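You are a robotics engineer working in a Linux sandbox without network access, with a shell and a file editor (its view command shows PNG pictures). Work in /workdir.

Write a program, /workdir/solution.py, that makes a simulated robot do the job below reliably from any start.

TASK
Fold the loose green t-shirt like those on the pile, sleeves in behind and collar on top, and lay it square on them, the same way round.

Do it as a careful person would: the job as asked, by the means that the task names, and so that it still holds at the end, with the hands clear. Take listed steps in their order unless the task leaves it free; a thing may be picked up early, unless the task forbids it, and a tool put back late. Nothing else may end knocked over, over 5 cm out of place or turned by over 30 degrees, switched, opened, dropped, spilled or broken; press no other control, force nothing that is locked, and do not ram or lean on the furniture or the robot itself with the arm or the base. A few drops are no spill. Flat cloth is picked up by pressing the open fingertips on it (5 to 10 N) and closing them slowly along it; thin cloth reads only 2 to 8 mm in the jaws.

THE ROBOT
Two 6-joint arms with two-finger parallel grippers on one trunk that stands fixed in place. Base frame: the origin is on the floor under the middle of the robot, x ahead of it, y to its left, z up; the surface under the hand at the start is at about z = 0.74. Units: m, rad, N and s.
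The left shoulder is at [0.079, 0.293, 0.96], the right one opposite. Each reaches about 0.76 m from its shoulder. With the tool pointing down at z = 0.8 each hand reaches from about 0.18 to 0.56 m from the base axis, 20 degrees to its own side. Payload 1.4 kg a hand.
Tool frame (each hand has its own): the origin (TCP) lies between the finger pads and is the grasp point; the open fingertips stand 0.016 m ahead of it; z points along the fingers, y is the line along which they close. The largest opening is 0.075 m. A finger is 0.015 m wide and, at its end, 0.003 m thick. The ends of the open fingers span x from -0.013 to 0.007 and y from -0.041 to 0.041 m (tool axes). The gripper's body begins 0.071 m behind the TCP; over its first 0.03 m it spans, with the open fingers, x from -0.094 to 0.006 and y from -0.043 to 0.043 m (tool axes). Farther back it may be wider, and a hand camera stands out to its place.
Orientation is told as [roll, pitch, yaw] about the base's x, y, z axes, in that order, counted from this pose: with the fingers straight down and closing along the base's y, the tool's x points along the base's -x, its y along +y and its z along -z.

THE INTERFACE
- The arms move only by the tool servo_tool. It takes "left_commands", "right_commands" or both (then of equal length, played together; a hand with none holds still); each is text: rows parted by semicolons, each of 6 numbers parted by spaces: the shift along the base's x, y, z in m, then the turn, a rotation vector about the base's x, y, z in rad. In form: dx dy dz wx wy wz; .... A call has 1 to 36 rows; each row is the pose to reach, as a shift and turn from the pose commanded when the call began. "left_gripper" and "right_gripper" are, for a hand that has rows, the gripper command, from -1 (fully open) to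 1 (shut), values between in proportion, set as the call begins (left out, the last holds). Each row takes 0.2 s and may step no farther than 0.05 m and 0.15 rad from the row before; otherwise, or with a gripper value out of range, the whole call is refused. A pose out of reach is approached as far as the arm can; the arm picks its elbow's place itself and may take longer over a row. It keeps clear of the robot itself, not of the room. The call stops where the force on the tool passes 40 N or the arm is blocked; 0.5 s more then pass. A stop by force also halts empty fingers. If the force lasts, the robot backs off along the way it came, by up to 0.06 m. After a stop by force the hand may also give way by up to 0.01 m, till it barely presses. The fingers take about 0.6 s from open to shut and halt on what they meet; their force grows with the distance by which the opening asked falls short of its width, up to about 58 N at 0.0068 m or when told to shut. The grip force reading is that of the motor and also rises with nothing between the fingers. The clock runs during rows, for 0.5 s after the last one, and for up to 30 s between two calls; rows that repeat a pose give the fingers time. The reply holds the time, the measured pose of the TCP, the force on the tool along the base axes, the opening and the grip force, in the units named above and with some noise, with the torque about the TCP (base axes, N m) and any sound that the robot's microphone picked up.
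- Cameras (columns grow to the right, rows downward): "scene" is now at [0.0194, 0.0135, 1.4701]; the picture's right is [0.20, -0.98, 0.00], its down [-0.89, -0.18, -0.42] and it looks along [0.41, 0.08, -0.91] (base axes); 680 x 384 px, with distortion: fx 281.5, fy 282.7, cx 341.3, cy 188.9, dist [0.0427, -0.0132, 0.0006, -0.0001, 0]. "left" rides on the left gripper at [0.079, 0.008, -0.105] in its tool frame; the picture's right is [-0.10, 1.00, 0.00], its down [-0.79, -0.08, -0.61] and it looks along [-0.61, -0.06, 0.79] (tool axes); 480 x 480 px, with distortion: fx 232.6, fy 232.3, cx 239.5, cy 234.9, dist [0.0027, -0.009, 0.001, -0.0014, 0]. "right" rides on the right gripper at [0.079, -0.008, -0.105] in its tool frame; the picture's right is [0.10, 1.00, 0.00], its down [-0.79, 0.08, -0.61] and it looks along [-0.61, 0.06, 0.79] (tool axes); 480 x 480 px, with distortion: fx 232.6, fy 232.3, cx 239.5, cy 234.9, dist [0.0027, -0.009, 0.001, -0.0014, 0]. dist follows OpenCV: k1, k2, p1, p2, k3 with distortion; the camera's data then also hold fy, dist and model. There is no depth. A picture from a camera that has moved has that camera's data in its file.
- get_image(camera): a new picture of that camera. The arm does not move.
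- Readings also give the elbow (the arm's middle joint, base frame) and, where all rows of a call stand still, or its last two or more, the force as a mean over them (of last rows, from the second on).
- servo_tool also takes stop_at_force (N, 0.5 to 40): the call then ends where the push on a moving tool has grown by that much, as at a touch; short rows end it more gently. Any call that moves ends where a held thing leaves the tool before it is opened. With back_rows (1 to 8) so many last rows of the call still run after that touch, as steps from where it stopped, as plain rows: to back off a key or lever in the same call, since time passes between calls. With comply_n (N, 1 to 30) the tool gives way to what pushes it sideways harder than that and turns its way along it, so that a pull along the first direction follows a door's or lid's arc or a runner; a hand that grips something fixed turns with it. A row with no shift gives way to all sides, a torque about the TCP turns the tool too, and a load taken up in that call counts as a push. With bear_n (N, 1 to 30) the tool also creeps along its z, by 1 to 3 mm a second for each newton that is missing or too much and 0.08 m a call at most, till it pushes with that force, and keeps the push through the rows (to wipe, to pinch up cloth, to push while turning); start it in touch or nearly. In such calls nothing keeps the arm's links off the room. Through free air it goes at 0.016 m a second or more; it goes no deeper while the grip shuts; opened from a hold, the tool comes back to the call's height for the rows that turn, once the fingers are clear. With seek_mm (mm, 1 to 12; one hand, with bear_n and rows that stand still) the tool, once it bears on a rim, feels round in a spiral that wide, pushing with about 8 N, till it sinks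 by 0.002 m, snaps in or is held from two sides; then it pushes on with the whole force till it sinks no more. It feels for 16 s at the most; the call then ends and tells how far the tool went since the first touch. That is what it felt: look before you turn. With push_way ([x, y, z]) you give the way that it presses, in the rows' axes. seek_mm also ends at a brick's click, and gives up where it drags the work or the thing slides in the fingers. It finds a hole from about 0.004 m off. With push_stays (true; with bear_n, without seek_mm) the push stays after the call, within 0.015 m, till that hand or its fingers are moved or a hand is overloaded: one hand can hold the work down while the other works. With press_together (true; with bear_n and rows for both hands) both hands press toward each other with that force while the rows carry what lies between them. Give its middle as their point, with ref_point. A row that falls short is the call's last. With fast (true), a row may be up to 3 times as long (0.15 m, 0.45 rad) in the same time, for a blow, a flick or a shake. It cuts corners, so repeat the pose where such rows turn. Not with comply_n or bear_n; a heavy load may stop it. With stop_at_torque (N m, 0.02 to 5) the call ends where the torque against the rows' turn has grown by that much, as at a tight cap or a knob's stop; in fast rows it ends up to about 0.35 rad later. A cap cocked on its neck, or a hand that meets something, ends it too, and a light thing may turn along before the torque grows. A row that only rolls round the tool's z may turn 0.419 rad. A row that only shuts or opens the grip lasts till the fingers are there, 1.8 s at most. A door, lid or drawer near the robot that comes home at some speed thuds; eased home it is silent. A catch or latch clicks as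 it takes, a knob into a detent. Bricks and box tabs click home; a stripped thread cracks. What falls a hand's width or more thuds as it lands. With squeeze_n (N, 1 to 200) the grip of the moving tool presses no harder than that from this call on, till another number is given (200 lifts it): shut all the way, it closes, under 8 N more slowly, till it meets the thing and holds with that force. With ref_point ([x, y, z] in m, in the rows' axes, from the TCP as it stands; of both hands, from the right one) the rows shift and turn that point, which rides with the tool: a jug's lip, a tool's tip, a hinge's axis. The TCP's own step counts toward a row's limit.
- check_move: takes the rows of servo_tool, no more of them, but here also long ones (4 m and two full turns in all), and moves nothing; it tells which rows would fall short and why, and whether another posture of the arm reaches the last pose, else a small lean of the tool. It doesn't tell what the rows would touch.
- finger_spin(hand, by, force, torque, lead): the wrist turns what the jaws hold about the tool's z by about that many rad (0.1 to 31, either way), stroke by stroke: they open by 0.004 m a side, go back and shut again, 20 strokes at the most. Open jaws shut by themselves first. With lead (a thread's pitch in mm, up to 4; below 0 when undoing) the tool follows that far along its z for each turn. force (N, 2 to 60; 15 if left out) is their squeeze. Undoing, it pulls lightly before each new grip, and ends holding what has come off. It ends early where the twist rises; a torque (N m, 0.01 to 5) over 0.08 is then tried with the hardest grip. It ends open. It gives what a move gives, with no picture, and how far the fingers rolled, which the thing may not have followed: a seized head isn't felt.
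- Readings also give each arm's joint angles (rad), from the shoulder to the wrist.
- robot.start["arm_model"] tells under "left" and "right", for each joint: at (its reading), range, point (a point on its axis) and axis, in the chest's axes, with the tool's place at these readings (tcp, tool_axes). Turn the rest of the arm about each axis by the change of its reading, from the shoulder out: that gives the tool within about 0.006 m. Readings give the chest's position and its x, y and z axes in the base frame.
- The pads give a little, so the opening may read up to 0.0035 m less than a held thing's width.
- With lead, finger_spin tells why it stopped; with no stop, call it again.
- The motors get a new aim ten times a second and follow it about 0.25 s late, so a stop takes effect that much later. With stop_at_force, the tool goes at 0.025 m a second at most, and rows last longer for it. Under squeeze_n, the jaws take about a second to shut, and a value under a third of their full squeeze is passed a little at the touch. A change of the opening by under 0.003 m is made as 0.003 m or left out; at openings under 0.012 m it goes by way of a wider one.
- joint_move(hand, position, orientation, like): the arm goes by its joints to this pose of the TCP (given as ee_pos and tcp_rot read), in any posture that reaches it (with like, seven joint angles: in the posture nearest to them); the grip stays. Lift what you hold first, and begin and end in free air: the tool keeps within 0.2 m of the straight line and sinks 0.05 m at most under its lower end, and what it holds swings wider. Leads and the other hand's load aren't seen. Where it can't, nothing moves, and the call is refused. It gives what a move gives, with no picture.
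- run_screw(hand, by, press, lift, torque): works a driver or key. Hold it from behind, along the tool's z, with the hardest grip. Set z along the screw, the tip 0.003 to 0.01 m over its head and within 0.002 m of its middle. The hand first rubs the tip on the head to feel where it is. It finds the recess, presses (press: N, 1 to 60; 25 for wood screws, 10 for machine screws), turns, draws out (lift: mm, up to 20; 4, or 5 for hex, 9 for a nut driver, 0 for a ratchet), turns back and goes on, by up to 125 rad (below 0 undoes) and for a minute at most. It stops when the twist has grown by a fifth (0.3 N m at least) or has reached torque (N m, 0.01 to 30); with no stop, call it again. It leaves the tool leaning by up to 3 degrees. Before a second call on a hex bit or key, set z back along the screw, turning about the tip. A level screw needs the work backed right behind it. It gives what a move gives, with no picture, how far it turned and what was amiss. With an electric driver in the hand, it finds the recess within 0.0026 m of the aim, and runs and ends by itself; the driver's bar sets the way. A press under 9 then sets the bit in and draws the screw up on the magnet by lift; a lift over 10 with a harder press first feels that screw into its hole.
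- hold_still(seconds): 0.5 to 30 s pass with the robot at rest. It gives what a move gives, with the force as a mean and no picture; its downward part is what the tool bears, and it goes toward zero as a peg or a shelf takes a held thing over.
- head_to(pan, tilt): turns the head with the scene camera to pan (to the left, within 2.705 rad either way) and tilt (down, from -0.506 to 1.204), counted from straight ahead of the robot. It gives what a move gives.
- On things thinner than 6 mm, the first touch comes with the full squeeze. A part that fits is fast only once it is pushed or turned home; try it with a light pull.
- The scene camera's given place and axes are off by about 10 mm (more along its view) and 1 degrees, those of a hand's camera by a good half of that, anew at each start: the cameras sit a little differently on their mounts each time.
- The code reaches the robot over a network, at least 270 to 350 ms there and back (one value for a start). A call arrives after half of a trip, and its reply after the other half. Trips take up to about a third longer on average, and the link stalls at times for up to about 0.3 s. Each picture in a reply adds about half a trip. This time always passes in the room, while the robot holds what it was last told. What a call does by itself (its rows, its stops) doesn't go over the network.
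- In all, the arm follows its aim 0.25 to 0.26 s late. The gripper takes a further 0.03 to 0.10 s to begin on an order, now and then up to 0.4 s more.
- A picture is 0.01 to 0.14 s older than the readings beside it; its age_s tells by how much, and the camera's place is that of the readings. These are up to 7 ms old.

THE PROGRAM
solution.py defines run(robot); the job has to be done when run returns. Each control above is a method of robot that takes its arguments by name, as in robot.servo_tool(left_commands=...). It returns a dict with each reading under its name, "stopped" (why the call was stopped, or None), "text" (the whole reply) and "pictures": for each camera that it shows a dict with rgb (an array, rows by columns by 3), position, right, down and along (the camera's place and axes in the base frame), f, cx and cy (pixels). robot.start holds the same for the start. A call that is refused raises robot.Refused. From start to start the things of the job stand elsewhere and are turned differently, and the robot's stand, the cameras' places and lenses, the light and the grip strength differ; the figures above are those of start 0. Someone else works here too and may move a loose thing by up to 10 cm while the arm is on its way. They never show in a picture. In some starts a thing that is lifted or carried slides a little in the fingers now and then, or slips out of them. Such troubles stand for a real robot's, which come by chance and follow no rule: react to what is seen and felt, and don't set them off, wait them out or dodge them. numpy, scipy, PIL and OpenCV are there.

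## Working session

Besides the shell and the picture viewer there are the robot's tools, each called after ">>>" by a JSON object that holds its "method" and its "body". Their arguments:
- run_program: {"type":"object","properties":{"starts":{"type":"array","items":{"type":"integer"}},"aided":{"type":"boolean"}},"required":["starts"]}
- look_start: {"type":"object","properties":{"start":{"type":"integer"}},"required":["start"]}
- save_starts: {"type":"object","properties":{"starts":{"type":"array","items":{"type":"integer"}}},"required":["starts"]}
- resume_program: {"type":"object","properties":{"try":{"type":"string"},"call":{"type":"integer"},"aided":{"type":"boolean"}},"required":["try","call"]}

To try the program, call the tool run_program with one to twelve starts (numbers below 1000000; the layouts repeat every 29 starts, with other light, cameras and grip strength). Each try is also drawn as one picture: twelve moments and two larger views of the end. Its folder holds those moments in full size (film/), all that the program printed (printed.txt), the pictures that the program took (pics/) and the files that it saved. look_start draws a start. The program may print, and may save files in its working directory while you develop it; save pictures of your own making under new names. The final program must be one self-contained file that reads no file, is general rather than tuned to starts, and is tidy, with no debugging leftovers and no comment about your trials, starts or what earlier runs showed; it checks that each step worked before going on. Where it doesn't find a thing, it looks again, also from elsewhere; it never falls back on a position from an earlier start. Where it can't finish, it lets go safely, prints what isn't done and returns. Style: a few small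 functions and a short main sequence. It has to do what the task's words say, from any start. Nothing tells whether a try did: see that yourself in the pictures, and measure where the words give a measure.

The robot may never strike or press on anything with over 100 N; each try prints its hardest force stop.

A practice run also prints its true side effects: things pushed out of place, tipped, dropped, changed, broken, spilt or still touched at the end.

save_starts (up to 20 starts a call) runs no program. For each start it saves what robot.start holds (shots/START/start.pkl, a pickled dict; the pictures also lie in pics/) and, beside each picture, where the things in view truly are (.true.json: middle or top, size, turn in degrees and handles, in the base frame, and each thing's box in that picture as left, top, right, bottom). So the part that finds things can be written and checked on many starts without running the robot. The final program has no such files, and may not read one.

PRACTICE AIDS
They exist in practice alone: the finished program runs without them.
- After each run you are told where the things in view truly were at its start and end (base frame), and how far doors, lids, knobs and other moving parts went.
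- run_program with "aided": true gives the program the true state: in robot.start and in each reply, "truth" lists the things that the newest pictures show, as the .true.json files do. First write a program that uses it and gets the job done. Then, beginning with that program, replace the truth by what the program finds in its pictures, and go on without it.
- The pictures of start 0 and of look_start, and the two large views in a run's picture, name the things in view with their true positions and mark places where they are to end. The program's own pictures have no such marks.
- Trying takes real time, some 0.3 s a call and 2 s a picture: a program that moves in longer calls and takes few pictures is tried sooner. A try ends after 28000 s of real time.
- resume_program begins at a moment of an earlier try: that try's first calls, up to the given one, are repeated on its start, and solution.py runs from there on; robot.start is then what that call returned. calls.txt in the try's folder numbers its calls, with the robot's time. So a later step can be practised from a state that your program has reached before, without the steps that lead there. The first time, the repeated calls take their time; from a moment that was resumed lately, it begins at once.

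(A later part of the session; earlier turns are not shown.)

View /workdir/dev/m.png

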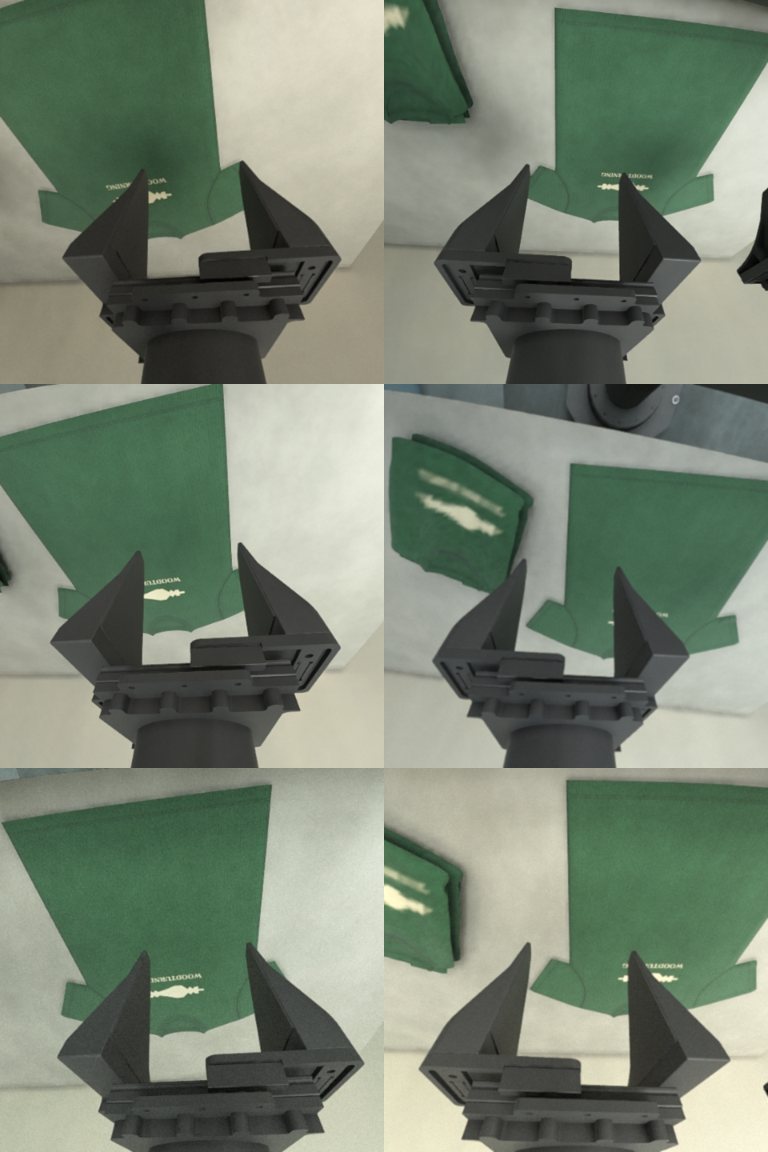

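```bash
cd /workdir; ls; ls dev; wc -l dev/core.py; cat dev/core.py
```

```text
dev
pics
runs
shots
solution.py
start0
base.py
body.py
cal.py
col.py
core.py
core_020.py
core_022.py
core_024.py
core_026.py
crop.py
cyc.py
e1.py
e10.py
e11.py
e12.py
e13.py
e2.py
e3.py
e4.py
e5.py
e6.py
e7.py
e8.py
e9.py
end.py
fin.py
fin2.py
flare.py
geo.py
hand.py
hv.py
ik.py
ks.py
ks2.py
kt.py
m.png
m1.png
mk.sh
mont.py
mounts.pkl
mt.py
pats.py
pile.py
pile2.py
reach.py
rect.py
see.py
seq.py
sheet.py
sheet0.png
sheet1.png
sheet2.png
sheet3.png
sheet4.png
t.py
top.py
trk.py
var.py
vt.py
wid.py
wrap.py
x1.py
x2.py
533 dev/core.py
"""Fold the loose t-shirt, sleeves behind and collar on top, and lay it square on the pile.

A pose on the table is (x, y, heading); the heading points from hem to collar. In a pose's own
axes, u runs toward the collar and v to the left. Hand positions are those of the fingertips.
"""
import cv2
import numpy as np
from scipy.optimize import least_squares
from scipy.spatial import cKDTree
from scipy.spatial.transform import Rotation

HANDS = ("left", "right")
SIDE = {"left": 1, "right": -1}
UP = np.array([0.0, 0.0, 1.0])
DOWN = np.diag([-1.0, 1.0, -1.0])       # tool axes with the fingers straight down
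TIP = np.array([0.0, 0.0, 0.016])       # fingertips in the tool frame
TABLE, PILE_TOP = 0.74, 0.781
PLATE = (0.17, 0.44, 0.90)              # front, half width and top of the robot's plate, with a margin
LOWEST = {"left": 0.758, "right": 0.795}  # for the hand's body and camera; the right one passes over the pile

# What it costs to turn a hand about its closing line, about the height of a pinched ridge, and about its length.
FREE, LEVEL, HOLDING = (1, 2, 1.5), (1, 2, 12), (4, 2, 1)

# Half outlines of the shirt, (u from the hem, v), and the outline of the pile as the head sees it.
COLLAR = [(0.4885, 0.068), (0.4995, 0.058), (0.4885, 0.035), (0.4835, 0)]
OPEN = [(0, 0), (0, 0.182), (0.2945, 0.182), (0.281, 0.219), (0.381, 0.281), (0.4505, 0.166)] + COLLAR
TUCKED = [(0, 0), (0, 0.095), (0.476, 0.1)] + COLLAR
STACK = [(-0.129, 0), (-0.111, 0.102), (0, 0.105), (0.078, 0.109), (0.119, 0.079), (0.116, -0.03),
         (0.107, -0.097), (0.083, -0.117), (-0.02, -0.116), (-0.101, -0.106), (-0.121, -0.073)]
WAIST = 0.247                           # the cross fold, from the hem: the origin of the shirt's pose
PACKET = (0.244, 0.215)                 # length and width of a folded shirt
PINCH = 0.064                           # opening of the fingers for a pinch
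RIDGE = 0.022                           # cloth that stands between the fingers after it


class Trouble(Exception):
    """A step did not work."""


# ---------------------------------------------------------------- geometry

def turn(vector):
    return cv2.Rodrigues(np.asarray(vector, float))[0]


def turn_between(a, b):
    return Rotation.from_matrix(b @ a.T).as_rotvec()


def tool(yaw, lean=0.0):
    """Tool axes: fingers down, then leaning forward about their closing line, then yawed."""
    return turn([0, 0, yaw]) @ turn([0, -lean, 0]) @ DOWN


def spot(pose, u, v, z):
    c, s = np.cos(pose[2]), np.sin(pose[2])
    return np.stack(np.broadcast_arrays(pose[0] + c * u - s * v, pose[1] + s * u + c * v, z), -1)


def own_axes(pose, points):
    c, s = np.cos(pose[2]), np.sin(pose[2])
    return (points[:, :2] - pose[:2]) @ np.array([[c, -s], [s, c]])


def shoulder(hand):
    return np.array([0.06, 0.3 * SIDE[hand], 0.96])


def room(hand, tip, rot, gap):
    """Margins of a hand's pose to the arm's limits, the robot's plate and the table."""
    wrist = tip - rot @ [0.044, 0, 0.1824] - shoulder(hand)
    out = wrist * [1, 1, 0] / np.hypot(*wrist[:2])
    dip = np.arctan2(rot[2, 2], rot[:, 2] @ out)
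    x, z = wrist @ out - 0.02 - 0.074 * np.cos(dip), wrist[2] - 0.074 * np.sin(dip)
    span = np.hypot(x, z)
    forearm = np.arctan2(z, x) - np.arccos(np.clip((span ** 2 - 0.0062) / (0.504 * span), -1, 1))
    axis = np.sin(dip) * out - np.cos(dip) * UP
    spin = np.arctan2(axis @ rot[:, 1], axis @ rot[:, 0])
    parts = [(0, s * (gap / 2 + 0.033), -0.085) for s in (1, -1)]
    parts += [(-0.094, s * 0.043, -0.087) for s in (1, -1)] + [(0.09, s * 0.015, -0.121) for s in (1, -1)]
    parts = tip + np.array(parts) @ rot.T
    plate = (np.stack([parts[:, 0], abs(parts[:, 1]), parts[:, 2]], 1) - PLATE).max(1)
    return np.r_[0.1 * (0.495 - span), 0.509 - span, 0.1 * (1.47 - abs(forearm - dip - 0.243)), 0.1 * (1.97 - abs(spin)),
                 plate, parts[:, 2] - LOWEST[hand]]


def feasible(hand, tip, rot, gap, costs):
    """The orientation nearest to rot that the arm can take."""
    if room(hand, tip, rot, gap).min() >= 0:
        return rot
    along = np.cross(rot[:, 1], UP)
    along /= np.linalg.norm(along)
    axes, cost = np.array([rot[:, 1], np.cross(along, rot[:, 1]), along]), 0.006 * np.array(costs)

    def residual(w):
        return np.r_[cost * w, np.minimum(room(hand, tip, turn(w @ axes) @ rot, gap), 0)]
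    return turn(least_squares(residual, np.zeros(3), method="lm", xtol=1e-3, ftol=1e-3).x @ axes) @ rot


def between(a, b, step, spin):
    """Poses (position, axes) from just after a up to b, at most step and spin apart."""
    w = turn_between(a[1], b[1])
    n = int(max(np.linalg.norm(b[0] - a[0]) / step, np.linalg.norm(w) / spin) - 1e-6) + 1
    return n, lambda k: (a[0] + (b[0] - a[0]) * k, turn(w * k) @ a[1])


def eased(rows):
    """Every fourth row, but closer together at both ends, for a soft start and stop."""
    picks, k, stride = [], 0, 0
    while k < len(rows):
        stride = min(stride + 1, 4, int(np.sqrt(2 * (len(rows) - k) + 0.25) - 0.5))
        k += stride
        picks.append(rows[k - 1])
    return picks


def subdivide(path, step, spin):
    """Fill in a path, a list of {hand: (position, axes)}; its first entry is left out."""
    out = []
    for a, b in zip(path, path[1:]):
        legs = {hand: between(a[hand], b[hand], step, spin) for hand in b}
        n = max(count for count, _ in legs.values())
        out += [{hand: at(k / n) for hand, (_, at) in legs.items()} for k in range(1, n + 1)]
    return out


# ---------------------------------------------------------------- arms

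def bearing(force):
    return dict(bear_n=force, push_way=[0, 0, -1])


class Arms:
    def __init__(self, robot):
        self.robot, self.state = robot, dict(robot.start)
        self.gap = {hand: 0.075 for hand in HANDS}

    def pose(self, hand):
        rot = Rotation.from_euler("xyz", self.state[hand + "_tcp_rot"]).as_matrix() @ DOWN
        return self.state[hand + "_ee_pos"] + rot @ TIP, rot

    def here(self, hands=HANDS, rise=0.0):
        return {hand: (self.pose(hand)[0] + rise * UP, self.pose(hand)[1]) for hand in hands}

    def play(self, rows, gap=None, **options):
        """One call. A gap of -1 shuts the fingers hard."""
        for hand in rows[0]:
            tip, rot = self.pose(hand)
            steps = [np.r_[p - r @ TIP - (tip - rot @ TIP), turn_between(rot, r)] for p, r in (row[hand] for row in rows)]
            options[hand + "_commands"] = ";".join(" ".join(f"{x:.5f}" for x in step) for step in steps)
            if gap is not None:
                options[hand + "_gripper"] = float(np.clip(1 - (gap + 0.002) / 0.03825, -1, 1))
                self.gap[hand] = max(gap, 0)
        reply = self.robot.servo_tool(**options)
        self.state.update(reply)
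        if reply["stopped"]:
            raise Trouble(f"a move was stopped ({reply['stopped']})")
        if any(np.linalg.norm(self.pose(hand)[0] - tip) > 0.04 for hand, (tip, _) in rows[-1].items()):
            raise Trouble("a hand could not reach its place")

    def move(self, path, step=0.046, gap=None, hold=0, costs=FREE, **options):
        """Follow a path, tilting each hand as far as its reach and the surroundings call for."""
        def possible(rows):
            return [{hand: (tip, feasible(hand, tip, rot, max(self.gap[hand] if gap is None else gap, 0.015), costs))
                     for hand, (tip, rot) in row.items()} for row in rows]
        start = [self.here(path[0])]
        rows = possible(eased(subdivide(start + possible(path), step / 4, 0.033)))
        rows = subdivide(start + rows + rows[-1:] * hold, 0.047, 0.145)
        for k in range(0, len(rows), 36):
            self.play(rows[k:k + 36], gap, **options)

    def press(self, places, force):
        """Set the fingertips down on the cloth and let them bear on it."""
        self.move([{hand: (tip + 0.012 * UP, rot) for hand, (tip, rot) in places.items()}], step=0.02,
                  costs=LEVEL if min(self.gap[hand] for hand in places) > 0 else FREE)
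        for rows in (6, 2, 2):
            self.play([self.here(places)] * rows, **bearing(force))
            if all(self.state[hand + "_force"][2] > 0.6 * force for hand in places):
                return

    def withdraw(self, wide=False):
        """Lift the hands and take them out of the head's view of the shirt, or with wide of the pile too."""
        rest = {"left": (np.array([0.27, 0.55, 0.92]), tool(0.8)), "right": (np.array([0.28, -0.33, 0.9]), tool(0.5))}
        if wide:
            rest["right"] = np.array([0.25, -0.62, 0.95]), tool(-0.8)
        lifted = {}
        for hand, (tip, rot) in self.here().items():
            toward = (shoulder(hand) - tip) * [0.03, 0.03, 0]
            lifted[hand] = tip + toward * [tip[0] > 0.3, 1, 0] + UP * np.clip(0.87 - tip[2], 0, 0.07), rot
        path = [lifted, rest]
        if "left" in lifted and lifted["left"][0][1] < -0.05:
            path.insert(1, {"left": (np.array([0.36, 0.02, 0.92]), tool(-0.8, 0.5)), "right": rest["right"]})
        self.move(path)


# ---------------------------------------------------------------- vision

class Shape:
    """A closed outline that runs from its near end up the left side, seen at height z."""

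    def __init__(self, corners, z):
        corners = np.array(corners, float)
        points, normals = [], []
        for a, b in zip(corners, np.roll(corners, -1, 0)):
            length = np.linalg.norm(b - a)
            for k in np.arange(0.001, length, 0.002):
                points.append(a + (b - a) * k / length)
                normals.append(np.array([a[1] - b[1], b[0] - a[0]]) / length)
        self.z, self.corners, self.points, self.normals = z, corners, np.array(points), np.array(normals)
        self.tree = cKDTree(self.points)

    def at(self, pose, every=1):
        return spot(pose, *self.points[::every].T, self.z)[..., :2]

    def outside(self, pose, points):
        """How far each point lies outside of the outline (below 0: inside)."""
        own = own_axes(pose, points)
        distance, i = self.tree.query(own)
        across = ((own - self.points[i]) * self.normals[i]).sum(1)
        return np.where(distance < 0.004, across, np.sign(across) * distance)

    def search(self, points, guess, span, swing):
        """The pose within span and swing of the guess that puts most of the outline on the points."""
        corner = guess[:2] - 0.75
        grid = np.ones((300, 300), np.uint8)
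        grid[tuple(np.clip((points[:, :2] - corner) / 0.005, 0, 299).astype(int).T)] = 0
        near = np.exp(-(cv2.distanceTransform(grid, cv2.DIST_L2, 3) / 2) ** 2)
        shifts = np.arange(-span, span + 0.001, 0.01)
        cells = np.round(shifts / 0.005).astype(int)
        found = []
        for angle in np.arange(-swing, swing + 0.001, 0.04):
            i, j = ((self.at(guess + [0, 0, angle], 10) - corner) / 0.005).astype(int).T
            score = near[i + cells[:, None, None], j + cells[None, :, None]].mean(2)
            a, b = np.unravel_index(score.argmax(), score.shape)
            found.append((score[a, b], shifts[a], shifts[b], angle))
        return guess + max(found)[1:]

    def fit(self, points, guess, span=0.12, swing=0.4):
        """The best pose, and the share of the outline that was seen there."""
        pose = self.search(points, np.asarray(guess, float), span, swing)
        close = points[abs(self.outside(pose, points)) < 0.025]
        if len(close) < 20:
            return pose, 0.0
        pose = least_squares(lambda p: self.outside(p, close), pose, loss="cauchy", f_scale=0.012, max_nfev=15).x
        return pose, np.mean(cKDTree(close[:, :2]).query(self.at(pose))[0] < 0.015)


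def shirt_shape(left, right, z):
    return Shape([(u - WAIST, v) for u, v in left + [(u, -v) for u, v in right[-2:0:-1]]], z)


FLAT = shirt_shape(OPEN, OPEN, 0.743)
HALF_DONE = shirt_shape(TUCKED, OPEN, 0.744)
STRIP = shirt_shape(TUCKED, TUCKED, 0.747)
PILE = Shape(STACK, 0.76)


def green_patches(picture):
    """The outlines of all green cloth in a picture, in thirds of a pixel."""
    rgb = cv2.GaussianBlur(picture["rgb"].astype(np.float32), (0, 0), 0.6)
    light = rgb.sum(2)
    rgb = cv2.resize(rgb / np.median(rgb[light > np.percentile(light, 75)], 0) + 0.02, None, fx=3, fy=3)
    green = (rgb[..., 0] < 0.83 * rgb[..., 1]) & (rgb[..., 2] < 0.95 * rgb[..., 1])
    green = cv2.morphologyEx(green.astype(np.uint8), cv2.MORPH_OPEN, np.ones((5, 5), np.uint8))
    return [c for c in cv2.findContours(green, cv2.RETR_EXTERNAL, cv2.CHAIN_APPROX_NONE)[0] if cv2.contourArea(c) > 2000]


def green_edges(picture):
    """Viewing rays, in the camera's axes, of the outer edges of all green cloth in a picture."""
    pixels = [c[::4] for c in green_patches(picture)]
    if not pixels:
        return np.zeros((0, 3))
    lens = np.array([[picture["f"], 0, picture["cx"]], [0, picture["fy"], picture["cy"]], [0, 0, 1]])
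    rays = cv2.undistortPoints((np.vstack(pixels) - 1) / 3, lens, np.array(picture["dist"], float))[:, 0]
    return np.c_[rays, np.ones(len(rays))]


class Eye:
    """The head's camera."""
    VIEWS = ((0.0, 1.1), (0.5, 1.15), (-0.7, 1.15), (-0.2, 0.85))

    def __init__(self, robot):
        self.robot, self.mount = robot, np.zeros(6)

    def look(self, view=None):
        if view:
            self.robot.head_to(pan=view[0], tilt=view[1])
        picture = self.robot.get_image(camera="scene")["pictures"]["scene"]
        self.view = picture, green_edges(picture)
        return self.view

    def edges(self, z, view=None, mount=None):
        """Where the edges in a view (else the last) lie, taken to be at height z."""
        picture, rays = view or self.view
        mount = self.mount if mount is None else mount
        axes = np.array([picture["right"], picture["down"], picture["along"]]).T
        origin, rays = picture["position"] + axes @ mount[:3], rays @ (axes @ turn(mount[3:])).T
        return origin + rays * (z - origin[2]) / np.minimum(rays[:, 2:], -0.01)

    def survey(self):
        """Find the flat shirt and the pile, and learn how the camera sits on its mount:
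        the shirt has to come out in one and the same place from every turn of the head."""
        views = [self.look(view) for view in self.VIEWS[::-1]]
        points = self.edges(FLAT.z)
        if not len(points):
            raise Trouble("no green shirt is in view")
        shirt, seen = FLAT.fit(points, np.r_[np.median(points[:, :2], 0), 0], 0.3, 1.5)
        views = [(p, rays[abs(FLAT.outside(shirt, self.edges(FLAT.z, (p, rays)))) < 0.05][::2]) for p, rays in views]

        def residual(x):
            edges = np.vstack([self.edges(FLAT.z, view, x[3:9]) for view in views])
            return np.r_[FLAT.outside(x, edges) - x[9], 0.01 * x[3:9]]
        x = np.r_[shirt, np.zeros(7)]
        for scale in (0.005, 0.001):
            x = least_squares(residual, x, loss="cauchy", f_scale=scale, max_nfev=12).x
        self.mount = x[3:9]
        shirt = self.find(FLAT, x[:3])
        points = self.edges(PILE.z)
        rest = points[(FLAT.outside(shirt, points) > 0.03) & (np.hypot(*points[:, :2].T) < 1)]
        if not len(rest):
            raise Trouble("no pile is in view")
        return shirt, self.find(PILE, np.r_[np.median(rest[:, :2], 0), 0], swing=1.2, fresh=False)

    def find(self, shape, guess, swing=0.4, fresh=True):
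        """The pose of a shape near the guess; if too little of it shows, look again from elsewhere."""
        for k, view in enumerate((None,) + self.VIEWS[::-1]):
            if fresh or k:
                self.look(view)
            pose, seen = shape.fit(self.edges(shape.z), guess, swing=swing)
            if seen > 0.55:
                return pose
        raise Trouble("the pile is not in view" if shape is PILE else "the shirt does not lie as it should")

    def moved(self, shape, pose):
        """Whether green now shows beside a shape where there was none: the arms can only hide it."""
        before = self.edges(shape.z)
        self.look()
        now = self.edges(shape.z)
        now = now[abs(shape.outside(pose, now) - 0.06) < 0.05]
        return np.sum(cKDTree(before).query(now)[0] > 0.012) > 25


# ---------------------------------------------------------------- steps

def hover(arms, eye, shape, pose, hands_at, gap):
    """Bring the hands over their places on the cloth; returns the pose that the cloth has then."""
    settled = False
    for _ in range(4):
        above = [{hand: (np.r_[tip[:2], z], rot) for hand, (tip, rot) in hands_at(pose).items()} for z in (0.83, 0.775)]
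        arms.move(above, gap=gap, costs=LEVEL if gap > 0 else FREE)
        if settled or not eye.moved(shape, pose):
            return pose
        arms.withdraw()
        before, pose = pose, eye.find(shape, pose)
        settled = np.linalg.norm(pose[:2] - before[:2]) < 0.005
    raise Trouble("the shirt does not stay in its place")


V = dict(force=6, spread=0.015, step=0.025, a={"left": (0.17, 0.15, 0), "right": (-0.2, -0.14, 0)},
         b={"left": (0.155, 0.008, -1.0), "right": (-0.19, 0, -1.0)}, bgap=0.0, stop=False, spread2=0.005, end=0.004, end1=-0.02, need=0.002,
         h1=(0.097, 0.095), h2=(0.1, 0.095), grip=0.062, leans=(0.7, -0.25), taut=0.008, slack=-0.005, toe=0.1, u0=0.1, u1=-0.097,
         top=(0.2, 0.17), inw=(0.165, 0.15), pull=0.006, stroke=0.0, stroke2=0.0, wgap=PINCH)


def snap(arms, *cameras):
    pass


def inspect(arms, pile, full=True):
    pass


def slide(arms, eye, shape, pose, goal, places, gap):
    """Turn and shift the shirt on the table under the fingertips, which draw apart to keep it taut.
    places: (u, v, tool yaw) of each hand."""
    apart = np.subtract(places["left"], places["right"])[:2]
    apart /= np.linalg.norm(apart)

    def hands_at(pose, spread=0.0, heights=dict.fromkeys(HANDS, shape.z - 0.003)):
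        return {hand: (spot(pose, *((u, v) + SIDE[hand] * spread * apart), heights[hand]), tool(pose[2] + yaw))
                for hand, (u, v, yaw) in places.items()}
    pose = hover(arms, eye, shape, pose, hands_at, gap)
    arms.press(hands_at(pose), V["force"])
    heights = {hand: arms.pose(hand)[0][2] for hand in HANDS}
    path = [hands_at(pose + k * (goal - pose), V["spread" if shape is FLAT else "spread2"] * np.sqrt(k), heights) for k in np.linspace(0, 1, 13)[1:]]
    arms.move(path, step=V["step"], costs=LEVEL if gap else FREE, **bearing(V["force"]))


def pinch(arms, grips, thickness):
    """Gather the cloth under each hand into a ridge, till every layer is between the fingers."""
    for attempt in range(3):
        if attempt:
            arms.move([{hand: (tip + 0.035 * UP, rot) for hand, (tip, rot) in grips.items()}], gap=0.074, costs=LEVEL)
        arms.press(grips, 8)
        arms.play([arms.here(grips)], -1, **bearing(8))
        grips = {hand: grip for hand, grip in grips.items() if arms.state[hand + "_finger_gap"] < thickness}
        if not grips:
            return
    if any(arms.state[hand + "_finger_gap"] < thickness / 2 for hand in grips):
        raise Trouble("the fingers could not pinch the cloth")


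def fold_side(arms, eye, shape, pose, side, line, end):
    """Lift the shirt by a fold line till that side hangs, and lay it down again so that the side goes under.
    The hands end by this much inward of where they pinched."""
    def hands_at(pose, inward=0.0, z=0.0, pull=0.0):
        return {hand: (spot(pose, u - WAIST + SIDE[hand] * pull, side * (v - inward), TABLE + z), tool(pose[2]))
                for hand, u, v, inward, z in zip(HANDS, (0.435, 0.03), line, np.broadcast_to(inward, 2), np.broadcast_to(z, 2))}
    pose = hover(arms, eye, shape, pose, hands_at, PINCH)
    pinch(arms, hands_at(pose), V['need'])
    lift = [(0.03, 0.032), (0.08, 0.115), (V['inw'], V['top'])]
    lay = [(np.subtract(V['inw'], 0.025), (0.14, 0.125)), (0.09 + end, 0.07), (0.04 + end, 0.022), (end, 0.014)]
    arms.move([hands_at(pose, *point, V['pull']) for point in lift], step=0.03, hold=1)
    arms.move([hands_at(pose, *point, V['pull']) for point in lay], step=0.02)
    arms.play([arms.here()], 0.025)
    if V['stroke']:
        arms.move([hands_at(pose, end - V['stroke'], 0.018)], step=0.02)
    arms.withdraw()


def carrying(pose, u, z, taut=None, toe=0.0):
    """The hands on the cross fold of a packet. They lean away from each other to leave room,
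    and tilt together about the fold, which does not twist it, as far as their reach calls for."""
    def hands(tilt):
        about = turn(tilt * np.array([np.sin(pose[2]), -np.cos(pose[2]), 0]))
        return {hand: (spot(pose, u, SIDE[hand] * (V['grip'] + (taut or 0)), z), about @ tool(pose[2] - np.pi / 2, lean + SIDE[hand] * toe))
                for hand, lean in zip(HANDS, V['leans'])}

    def cost(tilt):
        return 0.02 * abs(tilt) - sum(np.minimum(room(hand, *place, 0.025), 0).sum() for hand, place in hands(tilt).items())
    return hands(min(np.arange(-0.3, 1.21, 0.05), key=cost) if taut is not None else 0)


def overreach(pile):
    """How far the left arm falls short of laying the packet on the pile."""
    offsets = spot(pile, np.array([V['u0'], V['u1']]), V['grip'], PILE_TOP + np.array([0.25, 0.02])) - shoulder("left")
    return np.hypot(np.hypot(*offsets[:, :2].T) - 0.02, offsets[:, 2]).max() - 0.745


def push_pile(arms, pile, shift):
    """Push the pile to its left (below 0: right) by its lowest shirt, with both fingertips of the right hand."""
    way = np.sign(shift)
    contact = 0.006 - way * (PACKET[1] / 2 + 0.007)
    rot = tool(pile[2] - way * np.pi / 2, -0.22)

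    def at(v, z):
        return {"right": (spot(pile, -0.004, v, TABLE + z), rot)}
    clear = contact - way * 0.035
    arms.move([at(clear, 0.16), at(clear, 0.04)], gap=0.074, costs=LEVEL)
    arms.move([at(clear, 0.011), at(contact + shift, 0.011)], step=0.012, costs=LEVEL)
    arms.move([at(clear + shift, 0.015), at(clear + shift, 0.16)], costs=LEVEL)
    arms.withdraw(wide=True)


def bring_in_reach(arms, eye, pile):
    """Push the pile closer if the left arm does not reach over it; returns its pose."""
    for _ in range(3):
        if overreach(pile) < 0:
            return pile
        closer = [np.r_[spot(pile, 0, v, 0)[:2], pile[2]] for v in np.arange(0.01, 0.35, 0.005)]
        goal = min(closer, key=lambda pose: abs(overreach(pose) + 0.02))
        push_pile(arms, pile, np.linalg.norm(goal - pile))
        pile = eye.find(PILE, goal)
    raise Trouble("the pile is out of reach")


def landing(pile):
    """The path that lays the hanging packet on the pile, from the far edge toward the near one."""
    start, end = V['u0'], V['u1']
    pile = pile + [max(PLATE[0] + 0.01 - spot(pile, end, V['grip'] + V['taut'], 0)[0], 0), 0, 0]
    descent = [(start, 0.26), (start, 0.22), (start - 0.02, 0.19), (start - 0.06, 0.145), (start - 0.105, 0.1), (end + 0.03, 0.05), (end, 0.035), (end, 0.022)]
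    ease = [0, 0, 0, 0, 0.3, 0.8, 1, 1]
    return [carrying(pile, u, PILE_TOP + z, V['slack'] + k * (V['taut'] - V['slack']), (1 - k) * V['toe']) for (u, z), k in zip(descent, ease)]


def fold_onto_pile(arms, eye, pose, pile):
    """Pick the strip up by its waist, so that it hangs doubled, and lay it on the pile; returns the pile's pose."""
    def hands_at(pose):
        return carrying(pose, 0, TABLE + 0.005)
    eye.robot.head_to(pan=-0.35, tilt=1.15)
    eye.look()
    pose = hover(arms, eye, STRIP, pose, hands_at, V['wgap'])
    path = landing(pile)
    pinch(arms, hands_at(pose), 0.0045)
    arms.move([carrying(pose, 0, 0.78, -0.012)], costs=HOLDING)
    arms.move([carrying(pose, 0, 1.045, V['slack'], V['toe']), path[0]], step=0.04, hold=1, costs=HOLDING)
    eye.look()
    arms.move(path[1:], step=0.02, hold=1, costs=HOLDING)
    arms.play([arms.here()], 0.025)
    if V['stroke2']:
        back = np.array([-np.cos(pile[2]), -np.sin(pile[2]), 0.3]) * min(V['stroke2'], max(arms.pose("left")[0][0] - PLATE[0], 0))
        arms.move([{hand: (tip + back, rot) for hand, (tip, rot) in arms.here().items()}], step=0.02)
    return pile


def fold_and_stack(arms, eye):
    arms.withdraw(wide=True)
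    shirt, pile = eye.survey()

    # With the collar to the left, each arm has one end of a side's fold line in reach.
    goal = np.array([0.47, np.clip(PILE.at(pile)[:, 1].max() + 0.33, 0.14, 0.18), 1.52])
    slide(arms, eye, FLAT, shirt, goal, V["a"], 0.0)
    arms.withdraw()
    shirt = eye.find(FLAT, goal)
    fold_side(arms, eye, FLAT, shirt, 1, V['h1'], V['end1'])
    shirt = eye.find(HALF_DONE, shirt)
    fold_side(arms, eye, HALF_DONE, shirt, -1, V['h2'], V['end'])
    shirt = eye.find(STRIP, shirt)

    # With the collar ahead again, the arms stand side by side for the cross fold.
    goal = np.array([0.45, np.clip(PILE.at(pile)[:, 1].max() + 0.23, 0.02, 0.07), 0.45])
    slide(arms, eye, STRIP, shirt, goal, V["b"], V['bgap'])
    arms.withdraw(wide=True)
    shirt, home = eye.find(STRIP, goal), eye.find(PILE, pile, fresh=False)
    if V['stop']: return
    pile = bring_in_reach(arms, eye, home)
    pile = fold_onto_pile(arms, eye, shirt, pile)
    arms.withdraw(wide=True)
    eye.look()
    back = own_axes(pile, home[None])[0, 1]
    if back < -0.02:
        push_pile(arms, pile, back)
        eye.look()
        pile = home
    inspect(arms, pile)


def run(robot):
    arms, eye = Arms(robot), Eye(robot)
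    try:
        fold_and_stack(arms, eye)
    except (Trouble, robot.Refused) as trouble:
        print(f"The shirt is not folded on the pile: {trouble}.")
```

```bash
cd /workdir/dev; cat wrap.py; cat var.py; cat mk.sh; cat end.py; cat ks2.py; cat rect.py
```

```text
# ================= dev wrapper
import builtins, traceback, time
def log(*a):
    with open("log.txt","a") as f: builtins.print(*a,file=f)
IDS={(0.3486, 0.1844, 0.9528): 0, (0.3435, 0.2609, 0.9836): 1, (0.326, 0.2796, 0.9526): 2, (0.3074, 0.2465, 0.9525): 3, (0.3115, 0.1188, 0.9528): 4, (0.3294, 0.2203, 1.0072): 5, (0.3039, 0.1378, 1.0176): 6, (0.3533, 0.1776, 0.9526): 7, (0.3831, 0.2195, 0.9524): 8, (0.2953, 0.1531, 1.0129): 9, (0.3478, 0.1896, 0.9524): 10, (0.2831, 0.1764, 1.0275): 11, (0.342, 0.2852, 0.9819): 12, (0.2704, 0.0393, 0.9528): 13, (0.3264, 0.0708, 0.953): 14, (0.3485, 0.1852, 0.9526): 15, (0.3411, 0.1979, 0.9526): 16, (0.3576, 0.1674, 0.9527): 17, (0.3085, 0.1278, 0.9526): 18, (0.3151, 0.1133, 0.9524): 19, (0.317, 0.2345, 0.9887): 20, (0.3482, 0.2869, 0.9863): 21, (0.2961, 0.1538, 1.0042): 22, (0.3122, 0.1148, 0.9938): 23, (0.2838, 0.1757, 1.0113): 24, (0.2947, 0.1568, 0.9745): 25, (0.299, 0.148, 0.9758): 26, (0.3518, 0.1753, 0.9528): 27, (0.3545, 0.1768, 0.9525): 28}
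def which(robot): return IDS.get(tuple(robot.start["left_ee_pos"]),-1)
def where(): return "/".join(f.name for f in traceback.extract_stack()[:-2] if f.name not in ("play","move","fold_and_stack","run","<module>","main","core_run","look","<listcomp>") and f.filename==where.__code__.co_filename)
class Proxy:
    def __init__(s,r): s.r=r; s.start=r.start; s.Refused=r.Refused; s.n=0; s.st=dict(r.start)
    def __getattr__(s,name):
        def call(**k):
            s.n+=1
            try: rep=getattr(s.r,name)(**k)
            except s.r.Refused as e: log(s.n,name,"REFUSED",e); raise
            line=f"{s.n} {name[:5]}{'' if k.get('camera','scene')=='scene' else 'H'} {where()} t={rep.get('time_s')} {rep.get('stopped') or ''}"
            for h in HANDS:
                if h+"_commands" in k:
                    rows=k[h+"_commands"].split(";"); last=np.array(rows[-1].split(),float)
                    R=lambda st:Rotation.from_euler("xyz",st[h+"_tcp_rot"]).as_matrix()@DOWN
                    e=np.array(rep[h+"_ee_pos"])-s.st[h+"_ee_pos"]-last[:3]; w=turn_between(turn(last[3:])@R(s.st),R(rep))
                    line+=f" | {h[0]} n{len(rows)} {(rep[h+'_ee_pos']+R(rep)@TIP).round(3)} e{(e*1000).round().astype(int)} w{np.degrees(w).round().astype(int)} F{rep[h+'_force']} gap {rep[h+'_finger_gap']}"
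            s.st.update(rep); log(line)
            for l in rep["text"].split("\n"):
                if name=="servo_tool" and not l.startswith(("time_s","left_","right_","chest","head pan","left joints","right joints")): log("      >>",l)
            if name=="get_image":
                for t in rep.get("truth",[]):
                    if "yaw" in t and t["centre"][2]>0.76: log("   pile",[*t["centre"][:2],t["yaw"]+90])
                    if "neck" in t:
                        if t.get("own_corners")!=getattr(s,"lt",None) or 1: log("   truth",{k:v for k,v in t.items() if k not in("name","corners","box")})
            return rep
        return call
_fit=Shape.fit
def fit(self,*a,**k):
    pose,seen=_fit(self,*a,**k)
    log("   fit",[n for n,v in globals().items() if v is self],pose[:2].round(4),np.degrees(pose[2]).round(1),"seen",round(float(seen),2)); return pose,seen
Shape.fit=fit
def snap(arms,*cams):
    for c in cams: arms.robot.get_image(camera=c)
def inspect(arms,pile,full=True):
    try: arms.move([{"right":(spot(pile,-0.02,-0.1,0.9),tool(pile[2]+0.9,-0.1))}],gap=0.074)
    except Trouble as e: log("inspect",e)
    snap(arms,"right")
core_run=run
def run(robot):
    global START
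    START=which(robot); log("start",START)
    if "variant" in globals(): variant(START)
    try: core_run(Proxy(robot))
    except Exception: log(traceback.format_exc()); raise
ORDER=[9,2,5,15,27,3,4,23,16,19,14,20]
def variant(n):
    k=ORDER.index(n)
    V.update(stroke=(0,0.04)[k%2],stroke2=(0,0.03)[k//2%2])
    if k%3: V.update(bgap=0.074,b={"left": (0.155, 0.008, 0), "right": (-0.19, -0.012, 0)})
    else: V.update(bgap=0,b={"left": (0.155, 0.008, -1.0), "right": (-0.19, 0, -1.0)})
    log(V)
#!/bin/bash
cd /workdir; cat dev/core.py dev/wrap.py "$@" > solution.py; python3 -c "import solution"
"""end.py run starts: final head view (mount calibrated) in the true pile's axes, with measures"""
import sys,glob,ast; sys.path.insert(0,'/workdir/dev')
from fin import *
import wid
def calibrated(f,e):
    p=loadpic(f); A=np.array([p['right'],p['down'],p['along']]).T
    p['position']=p['position']+A@e.mount[:3]; B=A@core.turn(e.mount[3:]); p['right'],p['down'],p['along']=B.T; return p
def view(p,pile,z,N,half):
    g=half-(np.arange(N)+.5)*2*half/N; U,V=np.meshgrid(g,g,indexing='ij')
    P=core.spot(pile,U,V,z).reshape(-1,3); A=np.array([p['right'],p['down'],p['along']]); C=(P-p['position'])@A.T
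    K=np.array([[p['f'],0,p['cx']],[0,p['fy'],p['cy']],[0,0,1]]); px=cv2.projectPoints(C,np.zeros(3),np.zeros(3),K,np.array(p['dist'],float))[0].reshape(N,N,2).astype(np.float32)
    return cv2.remap(p['rgb'],px[...,0],px[...,1],cv2.INTER_CUBIC)
def true_pile(d,s):
    t=[l for l in open(d+'/log.txt') if l.startswith('   pile')]
    if not t: return vt.truth(int(s)%29)[1]
    p=np.array(ast.literal_eval(t[-1][8:]),float); p[2]=np.radians(p[2]); return p
if __name__=='__main__':
  run=int(sys.argv[1]); tiles=[]; N=320
  for s in sys.argv[2:]:
    d=f'/workdir/runs/{run:03d}_start{s}'; pile=true_pile(d,s); t=last_truth(d); e,E=wid.eye_of(d)
    o=lambda p:np.r_[core.own_axes(pile,np.array([p]))[0],p[2]-0.781]*1000
    f=lambda p:'(%4.0f %4.0f %3.0f)'%tuple(o(p))
    im=view(calibrated(sorted(glob.glob(d+'/pics/*_scene.png'))[-1],e),pile,0.80,N,0.18); c=mask(im)[:,0]; uv=(N/2-c[:,::-1]-0.5)*360/N
    w=lambda u:(lambda q:'%4.0f/%4.0f'%(q.max(),q.min()) if len(q) else '   -    ')(uv[abs(uv[:,0]-u)<12,1])
    print(f'{s:>3} c',f(t['centre']),'top',round((t['top_z']-.781)*1000),'neck',f(t['neck']),'hem',f(t['own_corners'][0]),f(t['own_corners'][1]),'slv %3.0f'%(o(t['own_corners'][3])-o(t['own_corners'][2]))[1],'| v@-80',w(-80),'@0',w(0),'@75',w(75),'far %3.0f'%uv[:,0].max())
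    im=G(im); k=N/0.36; cv2.rectangle(im,(int(N/2-0.1075*k),int(N/2-0.122*k)),(int(N/2+0.1075*k),int(N/2+0.122*k)),(255,0,0),1)
    cv2.putText(im,s,(5,N-5),0,0.6,(255,0,0),2); tiles.append(im)
  while len(tiles)%4: tiles.append(tiles[0]*0)
  cv2.imwrite('/workdir/dev/m.png',np.vstack([np.hstack(tiles[i:i+4]) for i in range(0,len(tiles),4)])[:,:,::-1])
"""dry run of solution.py (with variants)"""
import sys; sys.path.insert(0,'/workdir/dev'); sys.path.insert(0,'/workdir')
import solution as S, ks, numpy as np, time
S.log=lambda *a:None
for n in map(int,sys.argv[1:]):
    t=time.time()
    if hasattr(S,'variant'): S.variant(n)
    r=ks.R(n); r.get_image=lambda **k:None
    S.fold_and_stack(S.Arms(r),ks.E(n)); msg=[]
    for i,(st,rec,k) in enumerate(r.calls):
        for h,out in rec.items():
            m=np.array([o[2] for o in out]); m[:,0]=0; j=np.unravel_index(m.argmin(),m.shape)
            if m.min()<-0.004: msg.append(f"{i}:{h[0]} c{j[1]} {m.min()*1000:.0f}")
    print(n,'t',round(r.t),'calls',len(r.calls),'cpu',round(time.time()-t,1),msg)
import sys; sys.path.insert(0,'/workdir/dev')
from geo import *
def proj(p,P):
    d=P-p['position']; c=np.stack([d@p['right'],d@p['down'],d@p['along']],-1)
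    x=c[...,0]/c[...,2];y=c[...,1]/c[...,2];k1,k2,p1,p2,k3=p['dist'];r2=x*x+y*y;g=1+k1*r2+k2*r2*r2+k3*r2**3
    return np.stack([p['f']*(x*g+2*p1*x*y+p2*(r2+2*x*x))+p['cx'],p['fy']*(y*g+p1*(r2+2*y*y)+2*p2*x*y)+p['cy']],-1)
def topview(p,z,x0,x1,y0,y1,res=0.001):
    X,Y=np.meshgrid(np.arange(x1,x0,-res),np.arange(y1,y0,-res),indexing='ij')
    uv=proj(p,np.stack([X,Y,np.full_like(X,z)],-1)).astype(np.float32)
    return cv2.remap(p['rgb'],uv[...,0],uv[...,1],cv2.INTER_CUBIC)
def loadpic(f):
    p=json.load(open(f[:-4]+'.json'))
    for k in ('position','right','down','along','dist'): p[k]=np.array(p[k],float)
    p['rgb']=cv2.imread(f)[:,:,::-1].copy(); return p
def grid(im,x1,y1,res,step=0.05):
    im=im.copy()
    for x in np.arange(np.floor(x1/step)*step,x1-im.shape[0]*res,-step):
        r=int(round((x1-x)/res)); im[r:r+1,::4]=(255,0,0); cv2.putText(im,f"{x:.2f}",(0,r),0,0.35,(255,0,0))
    for y in np.arange(np.floor(y1/step)*step,y1-im.shape[1]*res,-step):
        c=int(round((y1-y)/res)); im[::4,c:c+1]=(255,0,0); cv2.putText(im,f"{y:.2f}",(c,10),0,0.35,(255,0,0))
    return im
if __name__=='__main__':
    p=pickle.load(open('/workdir/runs/004_start1/e1_scene.pkl','rb'))
    im=grid(topview(p,0.742,0.2,0.85,-0.5,0.5),0.85,0.5,0.001)
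    cv2.imwrite('/workdir/dev/m.png',im[:,:,::-1])
```

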